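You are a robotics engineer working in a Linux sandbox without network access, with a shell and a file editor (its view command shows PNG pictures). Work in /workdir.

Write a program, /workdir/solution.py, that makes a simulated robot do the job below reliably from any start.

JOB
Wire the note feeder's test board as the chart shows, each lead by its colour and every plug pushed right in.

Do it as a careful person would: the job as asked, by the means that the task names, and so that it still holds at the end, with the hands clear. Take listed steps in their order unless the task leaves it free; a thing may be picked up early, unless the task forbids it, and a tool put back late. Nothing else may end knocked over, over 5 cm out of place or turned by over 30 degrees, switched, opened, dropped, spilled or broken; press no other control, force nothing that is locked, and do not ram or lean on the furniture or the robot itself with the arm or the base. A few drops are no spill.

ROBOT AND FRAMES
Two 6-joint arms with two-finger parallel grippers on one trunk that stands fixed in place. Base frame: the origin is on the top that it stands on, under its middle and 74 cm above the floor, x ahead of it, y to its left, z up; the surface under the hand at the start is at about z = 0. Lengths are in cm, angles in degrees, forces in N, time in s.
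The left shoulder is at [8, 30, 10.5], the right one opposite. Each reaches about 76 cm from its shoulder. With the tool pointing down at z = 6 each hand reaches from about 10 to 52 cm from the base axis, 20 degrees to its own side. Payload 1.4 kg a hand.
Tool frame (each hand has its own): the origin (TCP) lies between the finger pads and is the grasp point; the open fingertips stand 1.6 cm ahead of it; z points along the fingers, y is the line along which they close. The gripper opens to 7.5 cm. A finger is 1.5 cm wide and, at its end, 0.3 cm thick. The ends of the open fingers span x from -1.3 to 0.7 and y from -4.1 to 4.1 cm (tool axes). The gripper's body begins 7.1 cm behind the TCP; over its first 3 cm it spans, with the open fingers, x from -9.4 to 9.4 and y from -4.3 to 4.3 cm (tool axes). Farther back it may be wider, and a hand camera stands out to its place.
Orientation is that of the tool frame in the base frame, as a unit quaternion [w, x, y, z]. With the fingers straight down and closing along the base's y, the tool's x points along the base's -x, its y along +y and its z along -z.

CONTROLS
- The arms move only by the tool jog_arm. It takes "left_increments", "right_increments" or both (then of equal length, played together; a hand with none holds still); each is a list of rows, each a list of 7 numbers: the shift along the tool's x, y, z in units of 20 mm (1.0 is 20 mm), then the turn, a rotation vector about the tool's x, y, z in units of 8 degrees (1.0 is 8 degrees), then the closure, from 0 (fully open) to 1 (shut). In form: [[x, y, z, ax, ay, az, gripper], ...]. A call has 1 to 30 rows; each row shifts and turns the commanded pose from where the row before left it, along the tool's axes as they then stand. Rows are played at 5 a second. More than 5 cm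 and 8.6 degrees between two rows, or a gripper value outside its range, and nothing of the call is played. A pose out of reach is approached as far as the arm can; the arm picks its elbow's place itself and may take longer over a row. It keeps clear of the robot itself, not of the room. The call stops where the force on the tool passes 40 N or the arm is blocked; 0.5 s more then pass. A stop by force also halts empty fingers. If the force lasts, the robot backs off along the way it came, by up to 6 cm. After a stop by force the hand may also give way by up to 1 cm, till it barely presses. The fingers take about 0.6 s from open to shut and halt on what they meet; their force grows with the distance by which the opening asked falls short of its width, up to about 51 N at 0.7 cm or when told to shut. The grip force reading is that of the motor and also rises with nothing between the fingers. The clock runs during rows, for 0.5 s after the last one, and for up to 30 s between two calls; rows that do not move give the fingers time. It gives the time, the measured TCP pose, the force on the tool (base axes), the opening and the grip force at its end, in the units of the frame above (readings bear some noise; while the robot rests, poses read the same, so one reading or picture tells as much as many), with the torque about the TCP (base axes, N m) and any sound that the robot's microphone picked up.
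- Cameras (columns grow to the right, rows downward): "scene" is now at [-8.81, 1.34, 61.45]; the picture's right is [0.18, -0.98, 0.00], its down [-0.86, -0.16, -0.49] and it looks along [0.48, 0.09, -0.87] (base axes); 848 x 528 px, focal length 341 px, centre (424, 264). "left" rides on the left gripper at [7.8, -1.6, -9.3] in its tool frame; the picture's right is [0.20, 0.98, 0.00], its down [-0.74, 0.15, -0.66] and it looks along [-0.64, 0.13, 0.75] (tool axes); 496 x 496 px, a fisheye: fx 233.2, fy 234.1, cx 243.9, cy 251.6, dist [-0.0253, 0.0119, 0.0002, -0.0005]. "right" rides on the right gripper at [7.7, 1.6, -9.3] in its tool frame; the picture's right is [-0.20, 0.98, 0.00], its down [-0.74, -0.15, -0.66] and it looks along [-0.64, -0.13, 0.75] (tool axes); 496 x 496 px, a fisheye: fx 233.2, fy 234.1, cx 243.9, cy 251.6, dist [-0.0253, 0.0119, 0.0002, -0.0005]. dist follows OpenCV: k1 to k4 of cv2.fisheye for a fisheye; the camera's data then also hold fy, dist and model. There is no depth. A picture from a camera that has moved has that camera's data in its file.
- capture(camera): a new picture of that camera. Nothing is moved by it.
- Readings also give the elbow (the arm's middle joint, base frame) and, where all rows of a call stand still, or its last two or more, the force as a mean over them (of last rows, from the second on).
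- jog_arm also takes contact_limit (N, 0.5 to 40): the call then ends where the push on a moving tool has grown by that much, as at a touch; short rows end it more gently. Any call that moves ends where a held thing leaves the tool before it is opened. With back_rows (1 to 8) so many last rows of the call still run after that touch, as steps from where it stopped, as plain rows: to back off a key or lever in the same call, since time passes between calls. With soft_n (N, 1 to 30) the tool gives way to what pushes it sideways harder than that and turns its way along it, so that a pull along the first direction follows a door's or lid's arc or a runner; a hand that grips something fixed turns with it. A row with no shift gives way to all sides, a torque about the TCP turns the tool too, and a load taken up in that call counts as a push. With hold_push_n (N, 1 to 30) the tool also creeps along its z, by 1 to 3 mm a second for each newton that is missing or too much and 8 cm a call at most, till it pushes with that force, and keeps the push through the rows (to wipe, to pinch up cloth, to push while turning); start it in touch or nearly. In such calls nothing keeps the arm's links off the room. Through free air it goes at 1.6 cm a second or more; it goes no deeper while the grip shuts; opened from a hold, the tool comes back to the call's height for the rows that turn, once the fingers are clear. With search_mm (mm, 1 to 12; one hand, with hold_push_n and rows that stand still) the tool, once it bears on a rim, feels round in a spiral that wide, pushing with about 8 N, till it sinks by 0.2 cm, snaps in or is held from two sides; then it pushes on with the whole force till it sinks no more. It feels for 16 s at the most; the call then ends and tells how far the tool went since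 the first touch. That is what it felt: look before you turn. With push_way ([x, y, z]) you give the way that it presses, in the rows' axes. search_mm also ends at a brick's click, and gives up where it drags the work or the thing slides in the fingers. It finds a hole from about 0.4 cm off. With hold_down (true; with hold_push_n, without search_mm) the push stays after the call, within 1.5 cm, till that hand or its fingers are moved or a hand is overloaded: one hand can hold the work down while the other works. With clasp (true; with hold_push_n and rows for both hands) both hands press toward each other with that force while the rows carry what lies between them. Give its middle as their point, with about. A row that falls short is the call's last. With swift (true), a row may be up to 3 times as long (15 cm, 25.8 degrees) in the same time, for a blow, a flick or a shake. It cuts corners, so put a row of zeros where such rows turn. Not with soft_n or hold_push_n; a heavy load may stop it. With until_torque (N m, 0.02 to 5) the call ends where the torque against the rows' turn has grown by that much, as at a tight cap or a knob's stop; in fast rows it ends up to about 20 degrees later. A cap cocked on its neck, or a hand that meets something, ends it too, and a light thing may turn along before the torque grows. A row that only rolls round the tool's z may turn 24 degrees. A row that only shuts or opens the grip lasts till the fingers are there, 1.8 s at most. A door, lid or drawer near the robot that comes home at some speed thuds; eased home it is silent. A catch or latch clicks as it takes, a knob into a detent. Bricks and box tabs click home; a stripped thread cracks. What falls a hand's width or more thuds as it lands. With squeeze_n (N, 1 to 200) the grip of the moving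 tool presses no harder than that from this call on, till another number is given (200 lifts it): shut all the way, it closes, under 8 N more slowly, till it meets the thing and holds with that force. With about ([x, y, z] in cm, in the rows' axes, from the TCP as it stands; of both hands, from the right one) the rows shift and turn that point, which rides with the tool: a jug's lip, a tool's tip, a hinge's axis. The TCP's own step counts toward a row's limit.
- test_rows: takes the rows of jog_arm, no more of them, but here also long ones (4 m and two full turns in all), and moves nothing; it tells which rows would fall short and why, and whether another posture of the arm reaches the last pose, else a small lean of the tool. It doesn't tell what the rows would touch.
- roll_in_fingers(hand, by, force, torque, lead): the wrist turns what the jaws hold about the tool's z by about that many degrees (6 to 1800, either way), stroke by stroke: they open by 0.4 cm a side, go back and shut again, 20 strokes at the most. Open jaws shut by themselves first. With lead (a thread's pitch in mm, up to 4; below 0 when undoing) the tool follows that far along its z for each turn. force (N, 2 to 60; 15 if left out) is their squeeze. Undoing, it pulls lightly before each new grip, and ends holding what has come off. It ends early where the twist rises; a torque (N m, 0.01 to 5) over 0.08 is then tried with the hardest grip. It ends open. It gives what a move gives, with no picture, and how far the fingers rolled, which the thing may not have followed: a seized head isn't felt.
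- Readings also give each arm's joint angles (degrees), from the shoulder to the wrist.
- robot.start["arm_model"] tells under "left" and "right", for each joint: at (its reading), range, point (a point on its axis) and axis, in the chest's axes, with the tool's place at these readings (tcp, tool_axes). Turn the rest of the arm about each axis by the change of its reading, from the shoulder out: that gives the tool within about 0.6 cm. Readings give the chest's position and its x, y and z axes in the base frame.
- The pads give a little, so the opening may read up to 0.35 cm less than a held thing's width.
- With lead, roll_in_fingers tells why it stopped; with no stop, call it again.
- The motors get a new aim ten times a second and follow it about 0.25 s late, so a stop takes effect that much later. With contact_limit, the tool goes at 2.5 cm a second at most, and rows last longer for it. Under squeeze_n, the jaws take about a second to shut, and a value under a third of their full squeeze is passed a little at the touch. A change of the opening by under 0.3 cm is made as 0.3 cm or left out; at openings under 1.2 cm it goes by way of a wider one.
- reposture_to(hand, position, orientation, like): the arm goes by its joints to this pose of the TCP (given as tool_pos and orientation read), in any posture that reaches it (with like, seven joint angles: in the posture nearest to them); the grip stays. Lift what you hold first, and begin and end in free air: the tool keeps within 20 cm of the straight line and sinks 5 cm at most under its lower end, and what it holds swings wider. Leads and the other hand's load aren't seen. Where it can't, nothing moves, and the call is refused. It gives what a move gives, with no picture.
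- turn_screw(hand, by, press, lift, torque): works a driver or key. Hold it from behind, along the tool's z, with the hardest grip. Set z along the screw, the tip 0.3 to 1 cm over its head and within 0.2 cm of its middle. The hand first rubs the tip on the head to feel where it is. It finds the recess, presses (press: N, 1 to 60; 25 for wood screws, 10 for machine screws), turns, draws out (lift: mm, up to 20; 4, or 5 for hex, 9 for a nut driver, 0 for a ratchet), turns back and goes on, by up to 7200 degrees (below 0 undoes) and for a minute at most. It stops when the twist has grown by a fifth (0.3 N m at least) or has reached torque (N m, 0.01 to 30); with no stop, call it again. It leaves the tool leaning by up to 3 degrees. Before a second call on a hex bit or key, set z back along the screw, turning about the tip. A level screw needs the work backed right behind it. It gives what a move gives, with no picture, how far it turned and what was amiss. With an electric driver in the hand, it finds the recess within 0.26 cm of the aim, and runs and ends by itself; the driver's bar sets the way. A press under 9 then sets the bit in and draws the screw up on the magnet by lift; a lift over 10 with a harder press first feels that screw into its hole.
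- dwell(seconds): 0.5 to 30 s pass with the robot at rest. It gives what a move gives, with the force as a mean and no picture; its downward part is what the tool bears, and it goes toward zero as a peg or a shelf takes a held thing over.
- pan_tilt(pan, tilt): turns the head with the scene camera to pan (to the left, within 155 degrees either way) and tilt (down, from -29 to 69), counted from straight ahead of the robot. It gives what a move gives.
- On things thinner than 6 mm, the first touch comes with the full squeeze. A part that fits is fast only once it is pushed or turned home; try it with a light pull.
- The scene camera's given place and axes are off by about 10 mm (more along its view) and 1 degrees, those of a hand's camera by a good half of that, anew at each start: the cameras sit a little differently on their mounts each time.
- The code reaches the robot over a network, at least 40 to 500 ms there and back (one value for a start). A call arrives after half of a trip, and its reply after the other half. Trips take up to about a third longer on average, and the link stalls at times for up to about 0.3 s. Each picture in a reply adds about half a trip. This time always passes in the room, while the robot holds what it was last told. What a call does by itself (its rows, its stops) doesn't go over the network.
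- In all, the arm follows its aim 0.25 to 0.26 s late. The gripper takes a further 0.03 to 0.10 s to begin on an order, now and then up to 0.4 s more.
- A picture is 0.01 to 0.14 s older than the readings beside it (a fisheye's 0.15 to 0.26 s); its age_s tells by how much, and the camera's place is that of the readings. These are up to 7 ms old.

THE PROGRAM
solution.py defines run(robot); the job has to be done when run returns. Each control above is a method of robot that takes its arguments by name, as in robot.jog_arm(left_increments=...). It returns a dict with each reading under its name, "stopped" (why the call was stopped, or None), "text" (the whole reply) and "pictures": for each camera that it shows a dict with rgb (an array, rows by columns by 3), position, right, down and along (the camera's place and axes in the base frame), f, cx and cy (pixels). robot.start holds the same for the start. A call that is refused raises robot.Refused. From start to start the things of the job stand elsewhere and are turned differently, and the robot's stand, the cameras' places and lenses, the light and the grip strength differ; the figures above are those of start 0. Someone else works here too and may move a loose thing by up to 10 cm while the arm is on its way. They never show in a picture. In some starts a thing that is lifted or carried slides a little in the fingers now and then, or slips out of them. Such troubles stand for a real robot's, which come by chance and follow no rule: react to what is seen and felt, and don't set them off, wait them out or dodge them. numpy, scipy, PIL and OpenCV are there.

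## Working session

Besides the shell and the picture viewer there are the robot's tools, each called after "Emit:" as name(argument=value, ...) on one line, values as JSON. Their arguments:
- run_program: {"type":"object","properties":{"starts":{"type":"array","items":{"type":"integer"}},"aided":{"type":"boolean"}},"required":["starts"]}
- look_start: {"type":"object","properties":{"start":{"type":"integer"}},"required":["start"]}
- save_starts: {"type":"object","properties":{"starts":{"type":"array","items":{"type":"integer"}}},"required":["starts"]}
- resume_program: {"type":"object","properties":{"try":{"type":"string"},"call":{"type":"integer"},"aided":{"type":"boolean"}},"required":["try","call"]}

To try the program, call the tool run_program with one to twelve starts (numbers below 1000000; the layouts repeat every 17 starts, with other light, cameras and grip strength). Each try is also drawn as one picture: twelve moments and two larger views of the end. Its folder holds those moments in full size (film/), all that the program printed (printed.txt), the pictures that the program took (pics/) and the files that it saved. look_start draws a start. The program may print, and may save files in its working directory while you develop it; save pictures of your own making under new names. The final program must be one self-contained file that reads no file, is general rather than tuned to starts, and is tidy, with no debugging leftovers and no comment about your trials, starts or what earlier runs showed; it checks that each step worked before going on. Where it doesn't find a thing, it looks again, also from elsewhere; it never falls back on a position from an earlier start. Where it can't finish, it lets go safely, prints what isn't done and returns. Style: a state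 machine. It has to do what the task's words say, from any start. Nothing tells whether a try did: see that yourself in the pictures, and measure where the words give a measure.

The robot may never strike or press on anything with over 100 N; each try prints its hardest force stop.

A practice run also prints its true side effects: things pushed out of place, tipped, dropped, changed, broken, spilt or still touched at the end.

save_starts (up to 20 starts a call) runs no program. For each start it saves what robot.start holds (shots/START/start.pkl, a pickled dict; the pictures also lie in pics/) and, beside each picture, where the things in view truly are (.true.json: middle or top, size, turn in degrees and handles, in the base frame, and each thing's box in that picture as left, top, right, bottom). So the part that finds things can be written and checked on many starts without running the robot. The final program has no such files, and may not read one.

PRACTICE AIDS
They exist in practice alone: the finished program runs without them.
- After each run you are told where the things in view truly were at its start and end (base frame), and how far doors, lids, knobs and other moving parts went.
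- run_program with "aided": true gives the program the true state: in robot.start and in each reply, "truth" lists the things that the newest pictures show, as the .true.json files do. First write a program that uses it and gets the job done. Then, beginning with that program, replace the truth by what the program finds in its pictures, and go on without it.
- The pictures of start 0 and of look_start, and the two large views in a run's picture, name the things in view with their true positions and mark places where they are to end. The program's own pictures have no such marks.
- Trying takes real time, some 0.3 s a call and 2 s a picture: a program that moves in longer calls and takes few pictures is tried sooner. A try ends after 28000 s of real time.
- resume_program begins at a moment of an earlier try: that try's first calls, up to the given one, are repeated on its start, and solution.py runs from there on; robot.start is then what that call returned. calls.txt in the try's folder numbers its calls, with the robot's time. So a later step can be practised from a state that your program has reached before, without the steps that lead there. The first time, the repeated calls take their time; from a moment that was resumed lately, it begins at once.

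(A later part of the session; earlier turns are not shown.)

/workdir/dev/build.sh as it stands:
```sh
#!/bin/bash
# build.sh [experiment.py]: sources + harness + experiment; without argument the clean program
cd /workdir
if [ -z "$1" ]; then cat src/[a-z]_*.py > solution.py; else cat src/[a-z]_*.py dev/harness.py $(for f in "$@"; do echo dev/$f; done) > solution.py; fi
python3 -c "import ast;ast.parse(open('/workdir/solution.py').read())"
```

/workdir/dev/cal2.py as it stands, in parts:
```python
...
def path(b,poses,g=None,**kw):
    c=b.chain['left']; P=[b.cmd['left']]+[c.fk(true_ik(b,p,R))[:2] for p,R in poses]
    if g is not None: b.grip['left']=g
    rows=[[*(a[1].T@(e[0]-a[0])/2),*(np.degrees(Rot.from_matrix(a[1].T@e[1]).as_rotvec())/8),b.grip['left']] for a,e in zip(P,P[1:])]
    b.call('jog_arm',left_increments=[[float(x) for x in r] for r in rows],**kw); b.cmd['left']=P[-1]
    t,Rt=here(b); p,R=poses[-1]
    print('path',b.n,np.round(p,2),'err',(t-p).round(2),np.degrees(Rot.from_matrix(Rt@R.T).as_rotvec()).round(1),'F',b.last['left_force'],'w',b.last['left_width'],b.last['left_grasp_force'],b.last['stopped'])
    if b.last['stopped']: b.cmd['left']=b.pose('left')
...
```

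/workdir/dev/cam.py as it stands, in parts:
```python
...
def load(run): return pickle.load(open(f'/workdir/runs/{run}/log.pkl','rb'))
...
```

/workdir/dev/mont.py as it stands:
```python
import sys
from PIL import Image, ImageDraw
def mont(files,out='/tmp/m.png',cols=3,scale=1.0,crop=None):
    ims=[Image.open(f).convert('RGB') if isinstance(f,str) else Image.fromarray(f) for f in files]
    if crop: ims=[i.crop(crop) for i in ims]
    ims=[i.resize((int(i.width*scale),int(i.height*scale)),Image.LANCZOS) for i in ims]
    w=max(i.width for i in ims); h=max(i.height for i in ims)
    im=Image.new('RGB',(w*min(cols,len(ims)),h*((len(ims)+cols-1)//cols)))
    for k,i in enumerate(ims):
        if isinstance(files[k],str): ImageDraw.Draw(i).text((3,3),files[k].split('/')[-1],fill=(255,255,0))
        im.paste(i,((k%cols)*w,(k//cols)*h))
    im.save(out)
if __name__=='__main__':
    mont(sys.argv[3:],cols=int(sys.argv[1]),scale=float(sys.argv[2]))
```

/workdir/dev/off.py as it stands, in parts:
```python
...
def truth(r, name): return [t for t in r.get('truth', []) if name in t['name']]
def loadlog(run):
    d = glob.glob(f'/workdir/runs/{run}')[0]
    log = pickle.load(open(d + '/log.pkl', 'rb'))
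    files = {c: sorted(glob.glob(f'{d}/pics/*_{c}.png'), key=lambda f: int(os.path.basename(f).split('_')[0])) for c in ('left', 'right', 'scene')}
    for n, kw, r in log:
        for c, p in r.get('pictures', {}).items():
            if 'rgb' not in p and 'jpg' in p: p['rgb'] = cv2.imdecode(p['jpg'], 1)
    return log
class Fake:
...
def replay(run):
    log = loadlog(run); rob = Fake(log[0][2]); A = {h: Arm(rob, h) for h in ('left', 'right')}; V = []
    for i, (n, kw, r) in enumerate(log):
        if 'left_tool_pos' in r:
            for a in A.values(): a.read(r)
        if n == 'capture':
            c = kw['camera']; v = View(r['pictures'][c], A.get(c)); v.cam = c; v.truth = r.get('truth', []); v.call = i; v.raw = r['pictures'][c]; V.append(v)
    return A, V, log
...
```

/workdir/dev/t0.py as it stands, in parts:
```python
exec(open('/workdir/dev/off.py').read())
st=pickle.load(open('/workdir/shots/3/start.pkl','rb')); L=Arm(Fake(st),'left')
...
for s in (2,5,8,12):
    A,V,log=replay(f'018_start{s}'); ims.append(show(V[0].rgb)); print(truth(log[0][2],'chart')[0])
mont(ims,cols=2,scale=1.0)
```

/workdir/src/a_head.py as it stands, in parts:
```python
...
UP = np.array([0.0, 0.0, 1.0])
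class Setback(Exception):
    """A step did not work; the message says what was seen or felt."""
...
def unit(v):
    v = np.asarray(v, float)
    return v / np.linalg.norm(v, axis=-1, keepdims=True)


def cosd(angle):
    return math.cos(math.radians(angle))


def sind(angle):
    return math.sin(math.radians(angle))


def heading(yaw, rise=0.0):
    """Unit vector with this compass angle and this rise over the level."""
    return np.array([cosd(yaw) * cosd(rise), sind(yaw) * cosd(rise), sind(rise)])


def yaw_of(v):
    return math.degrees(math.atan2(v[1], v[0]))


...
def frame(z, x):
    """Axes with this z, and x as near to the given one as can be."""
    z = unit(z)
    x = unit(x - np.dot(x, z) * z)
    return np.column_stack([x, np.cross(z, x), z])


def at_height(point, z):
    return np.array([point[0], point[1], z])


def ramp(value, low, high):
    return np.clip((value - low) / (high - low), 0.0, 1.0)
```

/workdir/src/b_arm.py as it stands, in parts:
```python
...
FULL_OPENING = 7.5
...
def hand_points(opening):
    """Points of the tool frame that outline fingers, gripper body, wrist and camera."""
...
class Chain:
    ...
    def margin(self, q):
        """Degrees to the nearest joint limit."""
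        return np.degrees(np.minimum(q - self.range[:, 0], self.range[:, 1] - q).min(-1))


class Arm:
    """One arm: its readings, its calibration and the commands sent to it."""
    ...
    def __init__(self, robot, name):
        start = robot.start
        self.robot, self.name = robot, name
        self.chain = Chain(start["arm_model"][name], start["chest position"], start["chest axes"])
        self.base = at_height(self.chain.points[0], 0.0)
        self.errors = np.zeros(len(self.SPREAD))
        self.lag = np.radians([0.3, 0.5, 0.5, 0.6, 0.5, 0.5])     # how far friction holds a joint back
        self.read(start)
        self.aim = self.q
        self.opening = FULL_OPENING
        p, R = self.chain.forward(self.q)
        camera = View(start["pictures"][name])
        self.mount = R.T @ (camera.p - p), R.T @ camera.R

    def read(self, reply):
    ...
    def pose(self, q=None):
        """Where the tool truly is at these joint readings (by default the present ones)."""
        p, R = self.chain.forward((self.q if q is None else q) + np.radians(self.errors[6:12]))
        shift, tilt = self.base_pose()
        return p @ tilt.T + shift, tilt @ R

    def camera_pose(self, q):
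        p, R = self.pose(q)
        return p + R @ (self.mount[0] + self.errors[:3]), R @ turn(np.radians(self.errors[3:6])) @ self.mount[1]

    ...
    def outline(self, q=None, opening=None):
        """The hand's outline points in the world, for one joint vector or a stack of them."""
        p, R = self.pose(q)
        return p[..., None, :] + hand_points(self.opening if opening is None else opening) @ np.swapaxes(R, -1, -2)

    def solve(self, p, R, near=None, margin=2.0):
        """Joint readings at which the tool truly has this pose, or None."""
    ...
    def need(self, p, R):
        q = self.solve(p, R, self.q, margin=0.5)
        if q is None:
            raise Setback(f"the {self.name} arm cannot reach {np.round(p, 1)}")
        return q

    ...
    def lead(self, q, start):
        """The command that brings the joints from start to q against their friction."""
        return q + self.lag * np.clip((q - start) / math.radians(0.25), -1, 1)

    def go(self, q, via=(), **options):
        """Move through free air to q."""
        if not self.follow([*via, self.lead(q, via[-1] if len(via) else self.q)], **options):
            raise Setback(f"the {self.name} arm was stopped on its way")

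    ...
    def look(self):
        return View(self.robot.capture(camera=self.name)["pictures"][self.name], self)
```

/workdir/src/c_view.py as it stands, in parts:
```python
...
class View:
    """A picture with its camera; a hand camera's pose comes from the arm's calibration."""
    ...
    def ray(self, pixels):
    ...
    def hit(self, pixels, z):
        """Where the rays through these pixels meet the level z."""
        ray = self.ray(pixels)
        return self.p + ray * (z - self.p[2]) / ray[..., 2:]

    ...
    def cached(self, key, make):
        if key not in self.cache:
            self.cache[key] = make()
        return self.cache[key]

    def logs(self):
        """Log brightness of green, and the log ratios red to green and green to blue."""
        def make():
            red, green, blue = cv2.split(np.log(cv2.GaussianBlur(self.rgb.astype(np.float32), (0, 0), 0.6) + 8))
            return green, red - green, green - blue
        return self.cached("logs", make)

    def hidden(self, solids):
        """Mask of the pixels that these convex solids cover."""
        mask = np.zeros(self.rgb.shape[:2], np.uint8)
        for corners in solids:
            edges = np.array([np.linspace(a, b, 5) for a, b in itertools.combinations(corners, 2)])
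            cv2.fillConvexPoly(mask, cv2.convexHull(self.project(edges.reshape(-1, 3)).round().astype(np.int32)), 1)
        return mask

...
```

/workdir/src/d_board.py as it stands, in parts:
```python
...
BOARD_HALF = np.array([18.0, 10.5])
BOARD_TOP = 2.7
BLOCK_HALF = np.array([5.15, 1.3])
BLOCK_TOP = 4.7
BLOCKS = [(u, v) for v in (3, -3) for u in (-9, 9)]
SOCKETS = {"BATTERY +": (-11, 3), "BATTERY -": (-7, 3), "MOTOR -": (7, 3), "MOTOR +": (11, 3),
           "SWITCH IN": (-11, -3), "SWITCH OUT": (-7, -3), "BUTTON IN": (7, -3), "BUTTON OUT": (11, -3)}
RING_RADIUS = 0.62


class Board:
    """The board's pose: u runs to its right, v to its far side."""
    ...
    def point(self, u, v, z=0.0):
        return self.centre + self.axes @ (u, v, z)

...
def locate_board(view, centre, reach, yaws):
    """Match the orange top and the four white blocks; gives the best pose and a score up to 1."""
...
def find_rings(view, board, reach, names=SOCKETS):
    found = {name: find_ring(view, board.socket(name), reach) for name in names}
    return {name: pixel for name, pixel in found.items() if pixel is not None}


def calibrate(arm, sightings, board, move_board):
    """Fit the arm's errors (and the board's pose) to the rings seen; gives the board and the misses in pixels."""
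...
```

View /tmp/m.png

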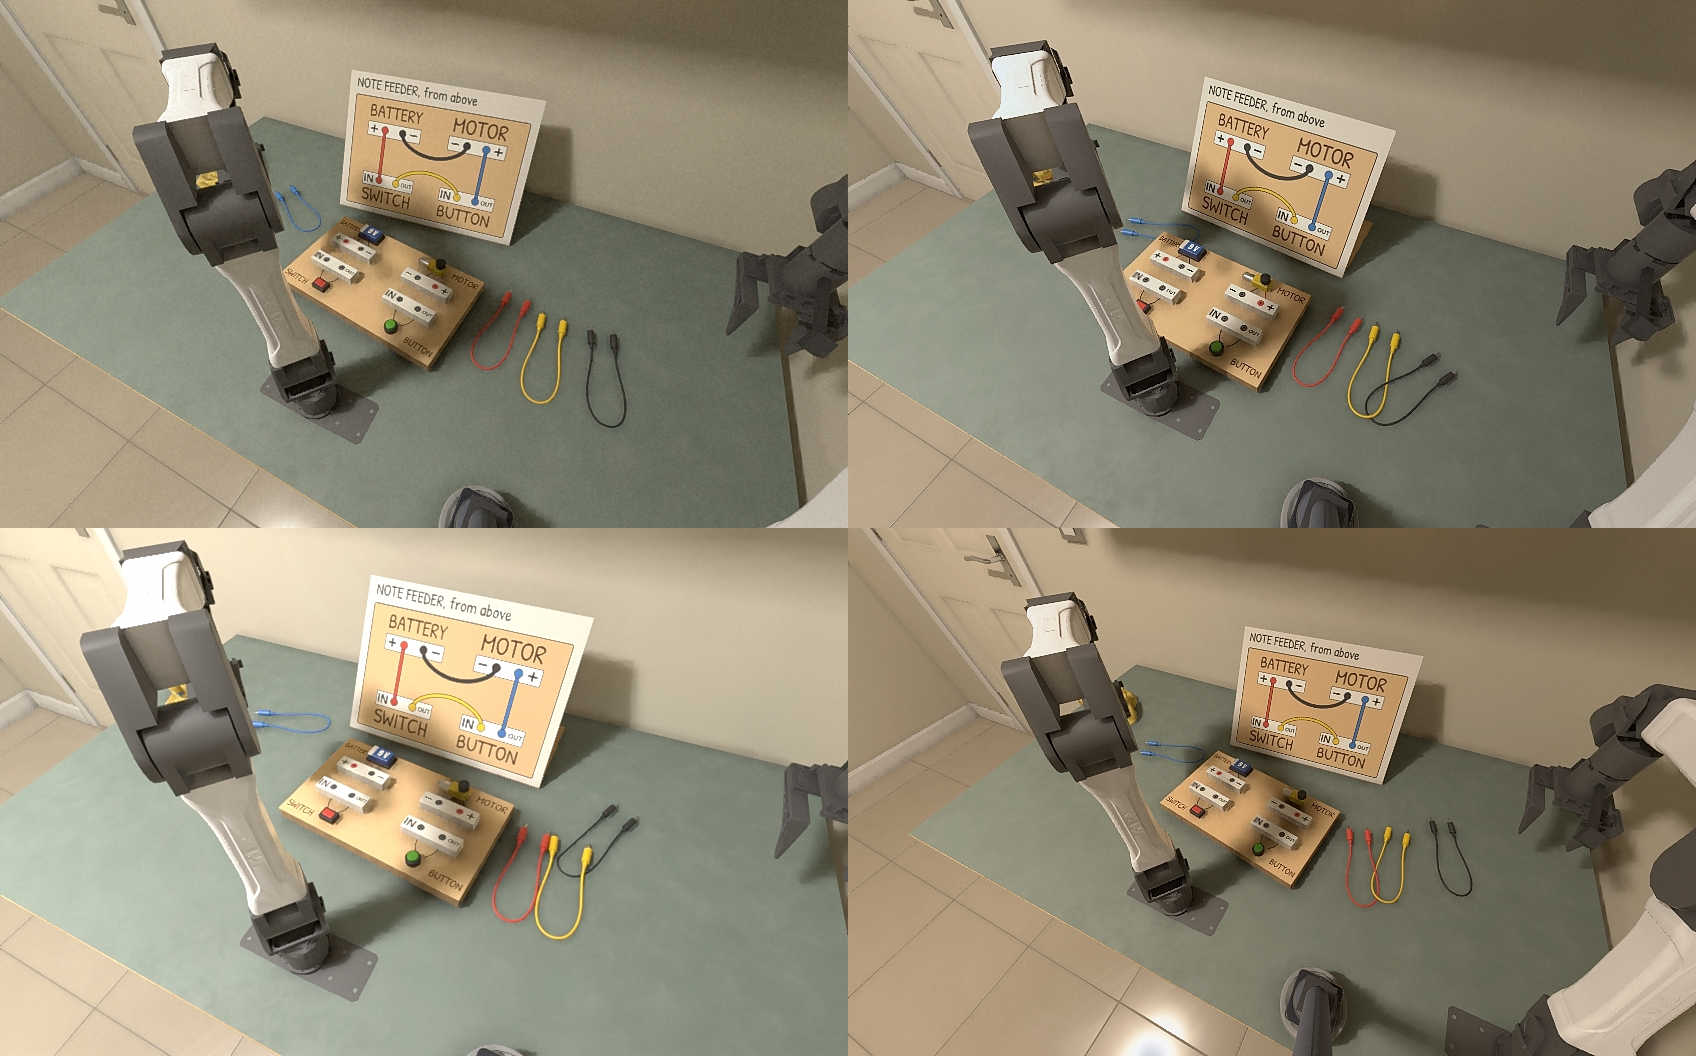

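```bash
cd /workdir/dev; cat > t2.py <<'E'
exec(open('/workdir/dev/off.py').read())
def panels(view):
    _, rg, gb = view.logs()
    for level in np.arange(0.3,0.7,0.05):
        for c in cv2.findContours((rg+gb>level).astype(np.uint8), cv2.RETR_LIST, cv2.CHAIN_APPROX_SIMPLE)[0]:
            if cv2.contourArea(c)<4000: continue
            hull=cv2.convexHull(c); quad=cv2.approxPolyDP(hull,0.02*cv2.arcLength(hull,True),True)[:,0].astype(np.float32)
            if len(quad)==4 and cv2.contourArea(c)>0.9*cv2.contourArea(quad):
                quad=quad if cv2.contourArea(quad,True)>0 else quad[::-1]
                yield level,np.roll(quad,-quad.sum(1).argmin(),0)
ims=[]
for s in (2,5,8,12):
    A,V,log=replay(f'018_start{s}'); v=V[0]; T=truth(log[0][2],'chart')[0]
    u=heading(T['yaw']); w=heading(T['yaw']+90); foot=at_height(T['centre'],0)-9.65*w; n=unit(w-0.34*UP)
    k=0
    for lv,q in panels(v):
        r=v.ray(q); P=v.p+r*(((foot-v.p)@n)/(r@n))[:,None]
        print(s,round(lv,2),q.tolist(),((P-foot)@u).round(1),P[:,2].round(1))
        if P[:,2].max()>15:
            k+=1
            if k==2: ims.append(cv2.warpPerspective(v.rgb,cv2.getPerspectiveTransform(q,np.float32([[0,0],[500,0],[500,300],[0,300]])),(500,300)))
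for im in ims: im[::5,::50]=0; im[::30,::5]=0
mont(ims,cols=2)
E
python3 t2.py
```

```text
2 0.4 [[356.0, 95.0], [530.0, 124.0], [503.0, 235.0], [348.0, 200.0]] [-15.8  20.2  20.2 -17.7] [24.1 24.3  1.9  1.5]
2 0.45 [[357.0, 94.0], [528.0, 123.0], [501.0, 237.0], [347.0, 199.0]] [-15.6  19.8  19.8 -17.9] [24.3 24.4  1.4  1.6]
2 0.5 [[283.0, 272.0], [347.0, 217.0], [484.0, 285.0], [426.0, 369.0]] [-38.6 -17.9  18.6   7.7] [-24.5  -2.9 -11.4 -43.5]
2 0.5 [[357.0, 96.0], [527.0, 123.0], [500.0, 237.0], [351.0, 201.0]] [-15.6  19.6  19.6 -16.9] [23.9 24.4  1.3  1.4]
2 0.55 [[359.0, 94.0], [525.0, 123.0], [501.0, 234.0], [350.0, 199.0]] [-15.2  19.2  19.7 -17.1] [24.4 24.4  2.   1.8]
2 0.6 [[285.0, 271.0], [346.0, 217.0], [483.0, 290.0], [428.0, 369.0]] [-37.8 -18.2  18.6   8.3] [-23.9  -3.  -12.8 -43.2]
2 0.6 [[359.0, 96.0], [527.0, 126.0], [500.0, 234.0], [350.0, 198.0]] [-15.2  19.7  19.5 -17.1] [24.  23.9  2.   2.1]
5 0.35 [[0.0, 214.0], [56.0, 183.0], [115.0, 206.0], [0.0, 285.0]] [-264.8 -173.5 -128.6 -346.3] [ -89.1  -41.8  -36.5 -177.7]
5 0.4 [[359.0, 102.0], [529.0, 154.0], [488.0, 268.0], [340.0, 206.0]] [-17.3  18.8  17.8 -20.9] [24.6 24.6  1.4  1.3]
5 0.45 [[359.0, 103.0], [528.0, 153.0], [487.0, 268.0], [340.0, 206.0]] [-17.3  18.5  17.6 -20.9] [24.4 24.7  1.4  1.3]
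5 0.5 [[361.0, 102.0], [528.0, 153.0], [487.0, 268.0], [341.0, 207.0]] [-16.8  18.5  17.6 -20.6] [24.7 24.7  1.4  1.2]
5 0.55 [[360.0, 104.0], [527.0, 153.0], [489.0, 265.0], [342.0, 205.0]] [-17.   18.4  17.8 -20.3] [24.3 24.7  2.2  1.8]
5 0.6 [[361.0, 105.0], [526.0, 155.0], [486.0, 265.0], [343.0, 206.0]] [-16.8  18.3  17.2 -20. ] [24.2 24.3  1.9  1.7]
8 0.4 [[280.0, 281.0], [354.0, 211.0], [513.0, 286.0], [455.0, 377.0]] [-41.4 -19.4  18.9  12.3] [-30.7  -3.1  -6.5 -35.7]
8 0.4 [[377.0, 76.0], [572.0, 117.0], [530.0, 249.0], [358.0, 193.0]] [-16.3  19.6  19.8 -18.7] [24.3 25.5  2.2  1.2]
8 0.45 [[349.0, 211.0], [513.0, 278.0], [459.0, 377.0], [281.0, 282.0]] [-20.7  18.4  13.2 -41.1] [ -3.6  -4.8 -35.1 -30.9]
8 0.45 [[377.0, 77.0], [571.0, 118.0], [530.0, 248.0], [358.0, 193.0]] [-16.3  19.5  19.7 -18.7] [24.1 25.3  2.4  1.2]
8 0.5 [[349.0, 211.0], [513.0, 279.0], [458.0, 377.0], [281.0, 282.0]] [-20.7  18.5  13.  -41.1] [ -3.6  -5.  -35.2 -30.9]
12 0.5 [[366.0, 223.0], [491.0, 282.0], [443.0, 360.0], [314.0, 279.0]] [-27.8  11.2   3.  -47.7] [ -1.6  -8.1 -42.  -27.6]
12 0.5 [[402.0, 119.0], [559.0, 149.0], [528.0, 249.0], [388.0, 213.0]] [-19.   17.   17.6 -21. ] [26.5 26.6  3.8  3.1]
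12 0.55 [[366.0, 223.0], [490.0, 282.0], [443.0, 360.0], [313.0, 277.0]] [-27.8  10.9   3.  -48.1] [ -1.6  -8.1 -42.  -26.9]
12 0.55 [[401.0, 120.0], [559.0, 149.0], [527.0, 249.0], [388.0, 213.0]] [-19.2  17.   17.4 -21. ] [26.2 26.6  3.8  3.1]
12 0.55 [[306.0, 5.0], [847.0, 0.0], [847.0, 28.0], [612.0, 58.0]] [-44.3  47.9  49.9  20.7] [44.8 51.9 49.  42.3]
12 0.6 [[368.0, 222.0], [491.0, 285.0], [443.0, 359.0], [314.0, 278.0]] [-27.1  11.4   2.9 -47.7] [ -1.1  -8.9 -41.5 -27.2]
12 0.6 [[400.0, 121.0], [559.0, 149.0], [527.0, 249.0], [388.0, 213.0]] [-19.5  17.   17.4 -21. ] [26.  26.6  3.8  3.1]
12 0.65 [[313.0, 276.0], [367.0, 223.0], [491.0, 285.0], [443.0, 359.0]] [-48.  -27.4  11.4   2.9] [-26.5  -1.5  -8.9 -41.5]
12 0.65 [[403.0, 122.0], [557.0, 148.0], [525.0, 247.0], [388.0, 212.0]] [-18.7  16.6  16.8 -21. ] [25.9 26.7  4.1  3.4]
```

View /tmp/m.png

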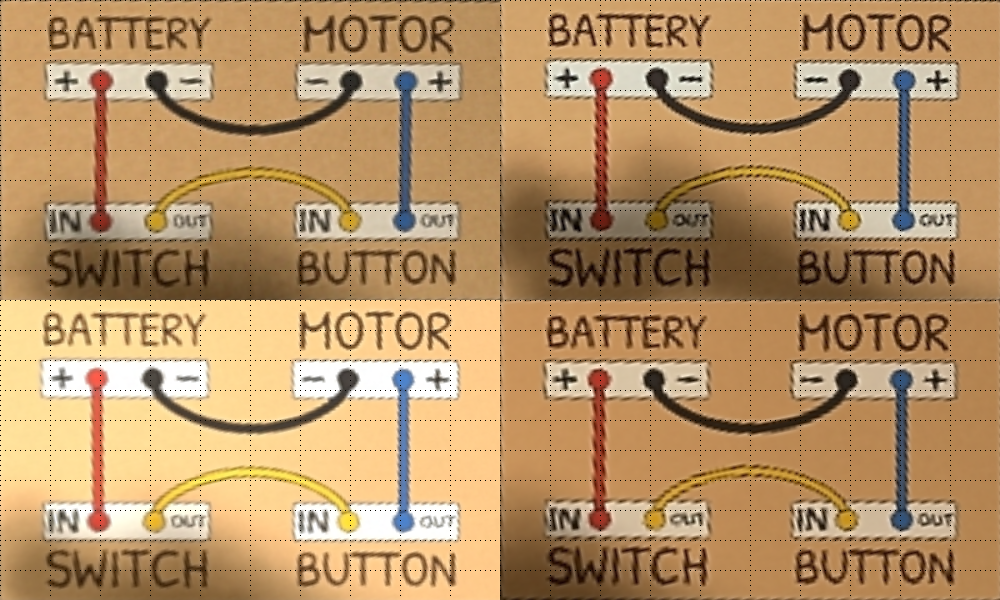

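```bash
cd /workdir; python3 - <<'E'
s=open('src/d_board.py').read()
s+='''def read_chart(view):
    """The sockets of each lead's colour and the pose of the chart's foot, or None."""
    level, rg, gb = view.logs()
    discs = np.float32([[(0.502 + u / 36, 0.5 - v / 12.8) for u, v in SOCKETS.values()]])
    for warmth in np.arange(0.3, 0.75, 0.05):
        for outline in cv2.findContours(np.uint8(rg + gb > warmth), cv2.RETR_LIST, cv2.CHAIN_APPROX_SIMPLE)[0]:
            hull = cv2.convexHull(outline)
            panel = np.float32(cv2.approxPolyDP(hull, 0.02 * cv2.arcLength(hull, True), True)[:, 0])
            if len(panel) != 4 or cv2.contourArea(outline) < max(4000, 0.9 * cv2.contourArea(panel)):
                continue
            panel = panel if cv2.contourArea(panel, True) > 0 else panel[::-1]
            panel = np.roll(panel, -panel.sum(1).argmin(), 0)
            to_picture = cv2.getPerspectiveTransform(np.float32([(0, 0), (1, 0), (1, 1), (0, 1)]), panel)
            wiring = {colour: [] for colour in COLOURS}
            for name, (x, y) in zip(SOCKETS, cv2.perspectiveTransform(discs, to_picture)[0].round().astype(int)):
                shares = {colour: view.hue(colour)[y, x] for colour in COLOURS if colour != "black"}
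                shares["black"] = 0.5 * (level[y, x] < np.median(level[y - 8:y + 9, x - 8:x + 9]) - 0.5)
                if max(shares.values()) >= 0.5:
                    wiring[max(shares, key=shares.get)].append(name)
            if all(len(ends) == 2 for ends in wiring.values()):
                right, left = view.hit(panel[2:], 1.4)
                return wiring, Board(*(left + right)[:2] / 2, yaw_of(right - left))
    return None


'''
s=s.replace('RING_RADIUS = 0.62\n','RING_RADIUS = 0.62\nCOLOURS = ("red", "yellow", "black", "blue")\n')
open('src/d_board.py','w').write(s)
s=open('src/c_view.py').read()
s=s.replace('''    def hidden(self, solids):''','''    def hue(self, colour):
        """For each pixel, from 0 to 1, how much it has this lead colour."""
        def make():
            _, rg, gb = self.logs()
            if colour == "red":
                return ramp(rg - 0.5 * gb, 0.2, 0.55)
            if colour == "yellow":
                return ramp(gb - np.abs(rg), 0.38, 0.7)
            return ramp(-rg - gb, 0.0, 0.5)
        return self.cached(colour, make)

    def hidden(self, solids):''')
open('src/c_view.py','w').write(s)
E
cat > src/e_room.py <<'E'
# -------------------------------------------------------------------------- room and travel

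# What stands on the board, as (u, v, half size along u, half size along v, top).
FIXTURES = ([(0, 0, *BOARD_HALF, BOARD_TOP), (-8.3, 7.7, 3, 2.2, 5), (7.8, 7.7, 4, 2.2, 6.1),
             (-8.3, -7.5, 2, 1.8, 5), (8, -7.5, 2, 2, 5)]
            + [(u, v, *BLOCK_HALF, BLOCK_TOP) for u, v in BLOCKS])
SEATED_TOP = 8.4
CORD_TOP = 11.0


class Room:
    """What the hands have to keep clear of, and ways for them to travel."""

    def __init__(self, board, chart, arms):
        self.board, self.chart = board, chart
        self.posts = [(np.zeros(2), 6.0, 70.0)] + [(arm.base[:2], 7.0, 18.0) for arm in arms]
        self.seated = {}                          # socket name: colour of the plug in it
        self.leash = None                         # (anchor, length) that the held plug's cord allows
        self.random = np.random.default_rng(0)

    def clearance(self, points, cords=False):
        """Distance from each point to the nearest obstacle; with cords, also to the arching cords."""
        size = (2.5, 2.5, CORD_TOP) if cords else (0.6, 0.6, SEATED_TOP)
        u, v, z = np.moveaxis(self.board.local(points), -1, 0)
        gaps = [z] + [np.maximum(np.maximum(abs(u - bu) - du, abs(v - bv) - dv), z - top)
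                      for bu, bv, du, dv, top in FIXTURES + [(*SOCKETS[name], *size) for name in self.seated]]
        u, v, _ = np.moveaxis(self.chart.local(points), -1, 0)
        gaps += [np.maximum(np.maximum(abs(u) - 22, 0.9 * (0.45 * z - v) - 1.5), z - 28), 17 - v]
        gaps += [np.maximum(np.linalg.norm(points[..., :2] - axis, axis=-1) - radius, z - top)
                 for axis, radius, top in self.posts]
        return np.min(gaps, 0)

    def slack(self, arm, q, gap):
        """Room to spare beyond gap at these joint vectors, the leash included."""
        spare = self.clearance(arm.outline(q), cords=True).min(-1) - gap
        if self.leash and arm.load:
            anchor, length = self.leash
            p, R = arm.pose(q)
            spare = np.minimum(spare, length - np.linalg.norm(p + R @ arm.load.rear - anchor, axis=-1))
        return spare

    def route(self, arm, goal, gap=2.5):
        """Joint vectors by way of which the arm gets to goal without touching anything."""
        def passable(path):
            q = np.vstack([np.linspace(a, b, 3 + int(np.abs(b - a).max() / 0.07)) for a, b in zip(path, path[1:])])
            near_end = [np.abs(q - end).max(1) / 0.1 + min(0.0, self.slack(arm, end, gap)) for end in (path[0], goal)]
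            return (self.slack(arm, q, gap) >= np.minimum(0.0, np.min(near_end, 0)) - 0.3).all()

        if passable([arm.q, goal]):
            return []
        for spread, stops in itertools.product((0.12, 0.25, 0.45), ([0.5], [0.2, 0.8])):
            along = arm.q + np.outer(stops, goal - arm.q)
            ways = along + self.random.normal(0, spread, (150, 1, 6))
            ways = ways[(arm.chain.margin(ways) > 3).all(1) & (self.slack(arm, ways, gap) > 0).all(1)]
            for way in sorted(ways, key=lambda way: np.abs(way - along).sum())[:25]:
                if passable([arm.q, *way, goal]):
                    return list(way)
        raise Setback(f"no free way for the {arm.name} arm")

    def travel(self, arm, goal, **options):
        arm.go(goal, self.route(arm, goal), **options)

    def viewpoints(self, arm, target, near, far):
        """Joint vectors that give the hand camera a free view of target, and the lines of sight."""
        low, high = np.radians([(-40, -40, 20, -40, 35, -112), (40, 75, 150, 84, 145, 112)])
        q = self.random.uniform(low, high, (30000, 6))
        q[:, 0] += math.radians(yaw_of(target - arm.base)) * arm.chain.axes[0, 2]
        p, R = arm.camera_pose(q)
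        sight, distance = unit(target - p), np.linalg.norm(target - p, axis=1)
        local = np.einsum("ni,nij->nj", sight, R)
        good = (near < distance) & (distance < far) & (local[:, 1] < -0.25) & (local[:, 2] > cosd(42))
        good &= sight[:, 2] < -0.55
        q, sight = q[good][:400], sight[good][:400]
        good = self.slack(arm, q, 3.0) > 0
        return q[good], sight[good]


E
python3 - <<'E'
s=open('/workdir/src/b_arm.py').read()
s=s.replace("        self.opening = FULL_OPENING\n","        self.opening = FULL_OPENING\n        self.load = None                          # the plug that the hand holds, in the tool frame\n")
s=s.replace('''        return p[..., None, :] + hand_points(self.opening if opening is None else opening) @ np.swapaxes(R, -1, -2)
''','''        points = hand_points(self.opening if opening is None else opening)
        if self.load:
            points = np.vstack([points, self.load.tip])
        return p[..., None, :] + points @ np.swapaxes(R, -1, -2)
''')
open('/workdir/src/b_arm.py','w').write(s)
E
cat > dev/harness.py <<'E'


# ---- development harness
import pickle, time as _time
class Logged:
    def __init__(s, robot):
        s._r = robot; s.start = robot.start; s.Refused = robot.Refused; s.log = []; s.n = 0; s.keep('start', {}, robot.start)
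    def keep(s, name, kw, r):
        s.last = r; r = dict(r); r.pop('text', None)
        if 'pictures' in r: r['pictures'] = {c: {k: v for k, v in p.items() if k != 'rgb'} for c, p in r['pictures'].items()}
        s.log.append((name, kw, r))
    def __getattr__(s, name):
        if name.startswith('__'): raise AttributeError(name)
        def call(**kw):
            r = getattr(s._r, name)(**kw); s.n += 1; s.keep(name, kw, r)
            return r
        return call
    def save(s): pickle.dump(s.log, open('log.pkl', 'wb'))
def truth(r, name): return [t for t in r.get('truth', []) if name in t['name']]
_notes = open('notes.txt', 'w')
def note(*a):
    with np.printoptions(suppress=True, precision=2, linewidth=200): print(*[round(float(x), 2) if isinstance(x, (float, np.floating)) else x for x in a], file=_notes, flush=True)
E
python3 - <<'E'
s=open('/workdir/dev/off.py').read()
old=s[s.index("    files = {c:"):s.index("    return log")]
s=s.replace(old,'''    for i, (n, kw, r) in enumerate(log):
        for c, p in r.get('pictures', {}).items():
            if 'rgb' not in p: p['rgb'] = np.array(Image.open(f'{d}/pics/{i:03d}_{c}.png').convert('RGB'))
''')
open('/workdir/dev/off.py','w').write(s)
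E
cat > dev/g2.py <<'E'
def park(arm, away):
    q = arm.chain.home.copy(); q[0] = math.radians(away) * arm.chain.axes[0, 2]; q[1:3] += (-0.3, 0.15); return q
def grasp(d, up, a, sx): return frame(-cosd(a) * up + sind(a) * d, sx * d)
def run(robot):
    r = Logged(robot)
    try:
        L, Rt = Arm(r, 'left'), Arm(r, 'right')
        L.opening = Rt.opening = 4.0
        PL, PR = park(L, 55), park(Rt, -15)
        L.go(PL); Rt.go(PR)
        r.pan_tilt(pan=25, tilt=50); v = View(r.capture(camera='scene')['pictures']['scene']); T0 = r.last
        B, sc = locate_board(v, np.array([32, 15, 0.]), 45, range(-180, 0, 4)); wiring, chart = read_chart(v)
        C = truth(T0, 'chart')[0]; note(wiring, chart.centre - at_height(C['centre'], 0) + 9.65 * heading(C['yaw'] + 90), chart.yaw - C['yaw'])
        room = Room(B, chart, (L, Rt))
        for arm, n, tgt, far, P in ((L, 16, B.point(0, 0, 4.7), 32, PL), (Rt, 14, B.point(6, 0, 4.7), 34, PR)):
            Q, _ = room.viewpoints(arm, tgt, 17, far); note(arm.name, len(Q))
            pick = [np.argmin(np.linalg.norm(Q - arm.q, axis=1))]; W = np.array([2, 1, 1, 1, 1.5, .7])
            while len(pick) < min(n, len(Q)): pick.append(np.argmax(np.linalg.norm((Q[:, None] - Q[pick]) * W, axis=2).min(1)))
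            todo = list(Q[pick]); S = []
            while todo:
                q = todo.pop(int(np.argmin([np.abs(t - arm.q).max() for t in todo])))
                try: via = room.route(arm, q); arm.go(q, via, rest=3)
                except Setback as e: note(e, [k for k in r.last if 'reach' in k], r.last['stopped']); continue
                v = arm.look(); b, sc = locate_board(v, room.board.centre, 5, room.board.yaw + np.arange(-8, 9, 2)); rings = find_rings(v, b, 1.5)
                note(r.n, np.degrees(q).round(), len(via), sc, len(rings))
                if len(rings) >= 3 and sc > 0.35: S.append((v, rings)); room.board, m = calibrate(arm, S, room.board, arm is L)
            note(arm.errors, np.median(m), np.sort(m)[-5:])
            for colour in (('red', 'yellow', 'blue') if arm is L else ('black',)):
                t = truth(T0, colour + ' plug')
                if not t: continue
                t = t[0]; c = np.array(t['centre']); lead = truth(T0, colour + ' lead')[0]
                d = heading(t['yaw'] + 90); d = d * np.sign(d @ (c - lead['centre']))
                Q, sight = room.viewpoints(arm, c, 20, 30); i = sight[:, 2].argmin(); note(colour, len(Q), sight[i])
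                room.travel(arm, Q[i], rest=3); arm.look()
                best = None
                for sx, a in itertools.product((-1, 1), (0, 15, -15)):
                    R = grasp(d, UP, a, sx); q = arm.solve(c + 5 * UP - R @ [-.3, 0, 1.], R)
                    if q is not None and room.clearance(arm.outline(q)).min() > 1.5:
                        s = min(arm.chain.margin(q), 10) - abs(a) * .5
                        if best is None or s > best[0]: best = s, q, sx, a, R
                note('hover', best and best[2:4])
                if best:
                    arm.opening = 3.0; room.travel(arm, best[1], rest=3); arm.look()
                    arm.go(arm.need(c + 2.2 * UP - best[4] @ [-.3, 0, 1.], best[4]), rest=3); arm.look(); arm.go(best[1]); arm.opening = 4.0
            room.travel(arm, P)
    finally:
        r.save()
E
bash dev/build.sh g2.py; cd dev; python3 - <<'E'
exec(open('/workdir/dev/off.py').read())
import time
for s in (2,5,8,12):
    A,V,log=replay(f'018_start{s}'); t=time.time(); w,c=read_chart(V[0]); C = truth(log[0][2], 'chart')[0]; print(w,c.centre - at_height(C['centre'], 0) + 9.65 * heading(C['yaw'] + 90), c.yaw - C['yaw'],time.time()-t)
    B, sc = locate_board(V[0], np.array([32, 15, 0.]), 45, range(-180, 0, 4)); room=Room(B,c,A.values())
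    for arm,tg in ((A['left'],B.point(0,0,4.7)),(A['right'],B.point(6,0,4.7))):
        t=time.time(); Q,S=room.viewpoints(arm,tg,17,33); print(len(Q),S[:,2].min(),time.time()-t)
    t=time.time(); print([len(room.route(arm,q)) for q in Q[:20]],time.time()-t)
E
```

```text
{'red': ['BATTERY +', 'SWITCH IN'], 'yellow': ['SWITCH OUT', 'BUTTON IN'], 'black': ['BATTERY -', 'MOTOR -'], 'blue': ['MOTOR +', 'BUTTON OUT']} [ 0.99 -1.12  0.  ] 0.944432830605777 0.05093884468078613
82 -0.997867875180794 0.10731101036071777
74 -0.9821419763235807 0.10131573677062988
[0, 0, 0, 0, 0, 0, 0, 0, 0, 0, 0, 0, 0, 0, 0, 0, 0, 0, 0, 0] 0.029398202896118164
{'red': ['BATTERY +', 'SWITCH IN'], 'yellow': ['SWITCH OUT', 'BUTTON IN'], 'black': ['BATTERY -', 'MOTOR -'], 'blue': ['MOTOR +', 'BUTTON OUT']} [0.6  1.46 0.  ] 0.16388940426620024 0.037663936614990234
39 -0.999201446867513 0.10271215438842773
62 -0.9800989932858442 0.0942838191986084
[0, 0, 0, 0, 0, 0, 0, 0, 0, 0, 0, 0, 0, 0, 0, 0, 0, 0, 0, 0] 0.02784585952758789
{'red': ['BATTERY +', 'SWITCH IN'], 'yellow': ['SWITCH OUT', 'BUTTON IN'], 'black': ['BATTERY -', 'MOTOR -'], 'blue': ['MOTOR +', 'BUTTON OUT']} [ 0.86 -0.6   0.  ] 1.8050199362471062 0.021051883697509766
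108 -0.9958350376398778 0.09429764747619629
81 -0.9481748176867277 0.0980978012084961
[0, 0, 0, 0, 0, 0, 0, 0, 0, 0, 0, 0, 0, 0, 0, 0, 0, 0, 0, 0] 0.027731657028198242
{'red': ['BATTERY +', 'SWITCH IN'], 'yellow': ['SWITCH OUT', 'BUTTON IN'], 'black': ['BATTERY -', 'MOTOR -'], 'blue': ['MOTOR +', 'BUTTON OUT']} [3.16 2.29 0.  ] 1.4095966723266145 0.03888583183288574
90 -0.9952263131731616 0.09311270713806152
77 -0.9501603192302618 0.09341764450073242
[0, 0, 0, 0, 0, 0, 0, 0, 0, 0, 0, 0, 0, 0, 0, 0, 0, 0, 0, 0] 0.027176856994628906
```

Emit:
run_program(starts=[2,5,8,12,0,7], aided=true)

```text
start 2: the program ran to its end; ended at 188 s after 91 calls; force stops 0; side effects: none; picture: runs/019_start2/film.png
truly, at the start (base frame, cm): red lead middle [29.1, 7.1, 0.3]; red plug middle [38.8, 8.1, 0.6], turned 73.0 degrees; red plug middle [38.3, 4.1, 0.6], turned -85.0 degrees; yellow lead middle [27.2, -2.1, 0.3]; yellow plug middle [36.6, 0.6, 0.6], turned 83.0 degrees; yellow plug middle [36.9, -3.4, 0.6], turned -74.0 degrees; blue lead middle [41.1, 59.9, 0.3]; blue plug middle [43.9, 69.3, 0.6], turned 140.0 degrees; blue plug middle [47.4, 67.3, 0.6], turned -17.0 degrees; black lead middle [28.2, -12.6, 0.3]; black plug middle [37.1, -8.5, 0.6], turned 92.0 degrees; black plug middle [38.0, -12.4, 0.6], turned -65.0 degrees; test board middle [30.6, 32.2, 3.0], turned -97.0 degrees; wiring chart middle [59.9, 34.1, 13.3], turned -84.0 degrees
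truly, at the end (base frame, cm): red lead middle [29.1, 7.1, 0.3]; red plug middle [38.8, 8.1, 0.6], turned 73.0 degrees; red plug middle [38.3, 4.1, 0.6], turned -85.0 degrees; yellow lead middle [27.2, -2.1, 0.3]; yellow plug middle [36.6, 0.6, 0.6], turned 83.0 degrees; yellow plug middle [36.9, -3.4, 0.6], turned -74.0 degrees; blue lead middle [41.1, 59.9, 0.3]; blue plug middle [43.9, 69.3, 0.6], turned 140.0 degrees; blue plug middle [47.4, 67.3, 0.6], turned -17.0 degrees; black lead middle [28.2, -12.6, 0.3]; black plug middle [37.1, -8.5, 0.6], turned 92.0 degrees; black plug middle [38.0, -12.4, 0.6], turned -65.0 degrees; test board middle [30.6, 32.2, 3.0], turned -97.0 degrees; wiring chart middle [59.9, 34.1, 13.3], turned -84.0 degrees; yellow t-shirt middle [46.6, 87.8, 3.2], its own corners (two of the hem, then the upper outer ends) [[47.0, 79.9, 0.1], [46.2, 87.1, 0.1], [56.4, 92.7, 0.1], [38.9, 82.3, 0.1]], the middle of its top edge [48.8, 96.2, 0.5], 20% lying open

start 5: the program ran to its end; ended at 176 s after 96 calls; force stops 0; side effects: none; picture: runs/019_start5/film.png
truly, at the start (base frame, cm): red lead middle [23.9, 8.1, 0.3]; red plug middle [33.6, 7.9, 0.6], turned 66.0 degrees; red plug middle [32.7, 4.0, 0.6], turned -92.0 degrees; yellow lead middle [22.9, -1.4, 0.3]; yellow plug middle [32.5, 0.5, 0.6], turned 80.0 degrees; yellow plug middle [32.5, -3.5, 0.6], turned -88.0 degrees; blue lead middle [38.8, 49.7, 0.3]; blue plug middle [34.4, 58.5, 0.6], turned 175.0 degrees; blue plug middle [38.3, 59.3, 0.6], turned 19.0 degrees; black lead middle [22.3, -6.4, 0.3]; black plug middle [31.3, -10.0, 0.6], turned 52.0 degrees; black plug middle [29.1, -13.4, 0.6], turned -109.0 degrees; wiring chart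 middle [53.9, 30.0, 13.3], turned -95.0 degrees; test board middle [24.9, 32.5, 3.1], turned -94.0 degrees
truly, at the end (base frame, cm): red lead middle [23.9, 8.1, 0.3]; red plug middle [33.6, 7.9, 0.6], turned 66.0 degrees; red plug middle [32.7, 4.0, 0.6], turned -92.0 degrees; yellow lead middle [22.9, -1.4, 0.3]; yellow plug middle [32.5, 0.5, 0.6], turned 80.0 degrees; yellow plug middle [32.5, -3.5, 0.6], turned -88.0 degrees; blue lead middle [38.8, 49.7, 0.3]; blue plug middle [34.4, 58.5, 0.6], turned 175.0 degrees; blue plug middle [38.3, 59.3, 0.6], turned 19.0 degrees; black lead middle [22.3, -6.4, 0.3]; black plug middle [31.3, -10.0, 0.6], turned 52.0 degrees; black plug middle [29.1, -13.4, 0.6], turned -109.0 degrees; test board middle [24.9, 32.5, 3.1], turned -94.0 degrees; wiring chart middle [53.9, 30.0, 13.3], turned -95.0 degrees; yellow t-shirt middle [41.6, 87.8, 3.2], its own corners (two of the hem, then the upper outer ends) [[42.0, 79.9, 0.1], [41.2, 87.1, 0.1], [51.4, 92.7, 0.1], [33.9, 82.3, 0.1]], the middle of its top edge [43.8, 96.2, 0.5], 20% lying open

start 8: the program ran to its end; ended at 210 s after 91 calls; force stops 0; side effects: none; picture: runs/019_start8/film.png
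truly, at the start (base frame, cm): red lead middle [27.9, 5.3, 0.3]; red plug middle [37.5, 7.3, 0.6], turned 79.0 degrees; red plug middle [37.5, 3.3, 0.6], turned -81.0 degrees; yellow lead middle [28.0, -1.2, 0.3]; yellow plug middle [37.7, 2.0, 0.6], turned 86.0 degrees; yellow plug middle [37.5, -3.5, 0.6], turned -146.0 degrees; blue lead middle [47.9, 60.0, 0.3]; blue plug middle [43.2, 68.5, 0.6], turned -174.0 degrees; blue plug middle [47.1, 69.7, 0.6], turned 29.0 degrees; black lead middle [38.8, -3.4, 0.3]; black plug middle [48.5, -5.5, 0.6], turned 61.0 degrees; black plug middle [46.8, -9.1, 0.6], turned -61.0 degrees; test board middle [33.0, 29.2, 3.0], turned -96.0 degrees; wiring chart middle [59.5, 28.0, 13.3], turned -92.0 degrees
truly, at the end (base frame, cm): red lead middle [27.9, 5.3, 0.3]; red plug middle [37.5, 7.3, 0.6], turned 79.0 degrees; red plug middle [37.5, 3.3, 0.6], turned -81.0 degrees; yellow lead middle [28.0, -1.2, 0.3]; yellow plug middle [37.7, 2.0, 0.6], turned 86.0 degrees; yellow plug middle [37.5, -3.5, 0.6], turned -146.0 degrees; blue lead middle [47.9, 60.0, 0.3]; blue plug middle [43.2, 68.5, 0.6], turned -174.0 degrees; blue plug middle [47.1, 69.7, 0.6], turned 29.0 degrees; black lead middle [38.8, -3.4, 0.3]; black plug middle [48.5, -5.5, 0.6], turned 61.0 degrees; black plug middle [46.8, -9.1, 0.6], turned -61.0 degrees; test board middle [33.0, 29.2, 3.0], turned -96.0 degrees; yellow t-shirt middle [46.6, 87.8, 3.2], its own corners (two of the hem, then the upper outer ends) [[47.0, 79.9, 0.1], [46.2, 87.1, 0.1], [56.4, 92.7, 0.1], [38.9, 82.3, 0.1]], the middle of its top edge [48.8, 96.2, 0.5], 20% lying open; wiring chart middle [59.5, 28.0, 13.3], turned -92.0 degrees

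start 12: the program crashed; ended at 7 s after 4 calls; force stops 0; side effects: none; picture: runs/019_start12/film.png
truly, at the start (base frame, cm): red lead middle [25.2, -1.8, 0.3]; red plug middle [33.6, 3.1, 0.6], turned 101.0 degrees; red plug middle [34.9, -0.6, 0.6], turned -67.0 degrees; yellow lead middle [27.9, -6.7, 0.3]; yellow plug middle [37.5, -4.5, 0.6], turned 87.0 degrees; yellow plug middle [37.5, -8.5, 0.6], turned -82.0 degrees; blue lead middle [40.5, 52.2, 0.3]; blue plug middle [36.3, 61.0, 0.6], turned -178.0 degrees; blue plug middle [40.2, 61.9, 0.6], turned 25.0 degrees; black lead middle [34.9, -18.4, 0.3]; black plug middle [43.3, -13.4, 0.6], turned 98.0 degrees; black plug middle [44.6, -17.2, 0.6], turned -59.0 degrees; test board middle [30.0, 26.2, 3.0], turned -100.0 degrees; wiring chart middle [59.5, 21.3, 13.3], turned -87.0 degrees
truly, at the end (base frame, cm): red lead middle [25.2, -1.8, 0.3]; red plug middle [33.6, 3.1, 0.6], turned 101.0 degrees; red plug middle [34.9, -0.6, 0.6], turned -67.0 degrees; yellow lead middle [27.9, -6.7, 0.3]; yellow plug middle [37.5, -4.5, 0.6], turned 87.0 degrees; yellow plug middle [37.5, -8.5, 0.6], turned -82.0 degrees; blue lead middle [40.5, 52.2, 0.3]; blue plug middle [36.3, 61.0, 0.6], turned -178.0 degrees; blue plug middle [40.2, 61.9, 0.6], turned 25.0 degrees; black lead middle [34.9, -18.4, 0.3]; black plug middle [43.3, -13.4, 0.6], turned 98.0 degrees; black plug middle [44.6, -17.2, 0.6], turned -59.0 degrees; test board middle [30.0, 26.2, 3.0], turned -100.0 degrees; yellow t-shirt middle [46.6, 82.8, 3.2], its own corners (two of the hem, then the upper outer ends) [[47.0, 74.9, 0.1], [46.2, 82.1, 0.1], [56.4, 87.7, 0.1], [38.9, 77.3, 0.1]], the middle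 of its top edge [48.8, 91.2, 0.5], 20% lying open
Traceback (most recent call last):
  File "solution.py", line 640, in run
    C = truth(T0, 'chart')[0]; note(wiring, chart.centre - at_height(C['centre'], 0) + 9.65 * heading(C['yaw'] + 90), chart.yaw - C['yaw'])
        ~~~~~~~~~~~~~~~~~~^^^
IndexError: list index out of range

start 0: the program ran to its end; ended at 180 s after 97 calls; force stops 0; side effects: none; picture: runs/019_start0/film.png
truly, at the start (base frame, cm): red lead middle [20.0, -0.1, 0.3]; red plug middle [28.6, 4.3, 0.6], turned 99.0 degrees; red plug middle [29.8, 0.5, 0.6], turned 79.0 degrees; yellow lead middle [24.0, -5.8, 0.3]; yellow plug middle [33.4, -3.3, 0.6], turned 76.0 degrees; yellow plug middle [33.5, -7.3, 0.6], turned -80.0 degrees; blue lead middle [38.6, 50.1, 0.3]; blue plug middle [38.3, 59.9, 0.6], turned 156.0 degrees; blue plug middle [42.3, 59.1, 0.6], turned -2.0 degrees; black lead middle [18.3, -19.7, 0.3]; black plug middle [25.5, -13.2, 0.6], turned 109.0 degrees; black plug middle [27.6, -16.6, 0.6], turned -48.0 degrees; wiring chart middle [54.0, 24.4, 13.3], turned -91.0 degrees; test board middle [24.2, 28.9, 3.0], turned -91.0 degrees
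truly, at the end (base frame, cm): red lead middle [20.0, -0.1, 0.3]; red plug middle [28.6, 4.3, 0.6], turned 99.0 degrees; red plug middle [29.8, 0.5, 0.6], turned 79.0 degrees; yellow lead middle [24.0, -5.8, 0.3]; yellow plug middle [33.4, -3.3, 0.6], turned 76.0 degrees; yellow plug middle [33.5, -7.3, 0.6], turned -80.0 degrees; blue lead middle [38.6, 50.1, 0.3]; blue plug middle [38.3, 59.9, 0.6], turned 156.0 degrees; blue plug middle [42.3, 59.1, 0.6], turned -2.0 degrees; black lead middle [18.3, -19.7, 0.3]; black plug middle [25.5, -13.2, 0.6], turned 109.0 degrees; black plug middle [27.6, -16.6, 0.6], turned -48.0 degrees; test board middle [24.2, 28.9, 3.0], turned -91.0 degrees; yellow t-shirt middle [41.6, 82.8, 3.2], its own corners (two of the hem, then the upper outer ends) [[42.0, 74.9, 0.1], [41.2, 82.1, 0.1], [51.4, 87.7, 0.1], [33.9, 77.3, 0.1]], the middle of its top edge [43.8, 91.2, 0.5], 20% lying open; wiring chart middle [54.0, 24.4, 13.3], turned -91.0 degrees

start 7: the program crashed; ended at 8 s after 4 calls; force stops 0; side effects: none; picture: runs/019_start7/film.png
truly, at the start (base frame, cm): red lead middle [26.0, 5.7, 0.4]; red plug middle [34.8, 10.0, 0.6], turned 92.0 degrees; red plug middle [35.7, 6.1, 0.6], turned -73.0 degrees; yellow lead middle [26.2, 0.6, 0.3]; yellow plug middle [36.0, 1.0, 0.6], turned 76.0 degrees; yellow plug middle [35.3, -2.9, 0.6], turned -89.0 degrees; blue lead middle [41.8, 48.2, 0.3]; blue plug middle [37.0, 56.7, 0.6], turned 2.0 degrees; blue plug middle [40.8, 58.0, 0.6], turned 156.0 degrees; black lead middle [37.3, -11.8, 0.3]; black plug middle [46.6, -8.9, 0.6], turned 84.0 degrees; black plug middle [47.0, -12.9, 0.6], turned -73.0 degrees; test board middle [32.3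, 32.4, 3.1], turned -97.0 degrees; wiring chart middle [61.0, 30.3, 13.3], turned -91.0 degrees
truly, at the end (base frame, cm): red lead middle [26.0, 5.7, 0.4]; red plug middle [34.8, 10.0, 0.6], turned 92.0 degrees; red plug middle [35.7, 6.1, 0.6], turned -73.0 degrees; yellow lead middle [26.2, 0.6, 0.3]; yellow plug middle [36.0, 1.0, 0.6], turned 76.0 degrees; yellow plug middle [35.3, -2.9, 0.6], turned -89.0 degrees; blue lead middle [41.8, 48.2, 0.3]; blue plug middle [37.0, 56.7, 0.6], turned 2.0 degrees; blue plug middle [40.8, 58.0, 0.6], turned 156.0 degrees; black lead middle [37.3, -11.8, 0.3]; black plug middle [46.6, -8.9, 0.6], turned 84.0 degrees; black plug middle [47.0, -12.9, 0.6], turned -73.0 degrees; test board middle [32.3, 32.4, 3.1], turned -97.0 degrees; yellow t-shirt middle [46.6, 87.8, 3.2], its own corners (two of the hem, then the upper outer ends) [[47.0, 79.9, 0.1], [46.2, 87.1, 0.1], [56.4, 92.7, 0.1], [38.9, 82.3, 0.1]], the middle of its top edge [48.8, 96.2, 0.5], 20% lying open
Traceback (most recent call last):
  File "solution.py", line 640, in run
    C = truth(T0, 'chart')[0]; note(wiring, chart.centre - at_height(C['centre'], 0) + 9.65 * heading(C['yaw'] + 90), chart.yaw - C['yaw'])
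        ~~~~~~~~~~~~~~~~~~^^^
IndexError: list index out of range
```

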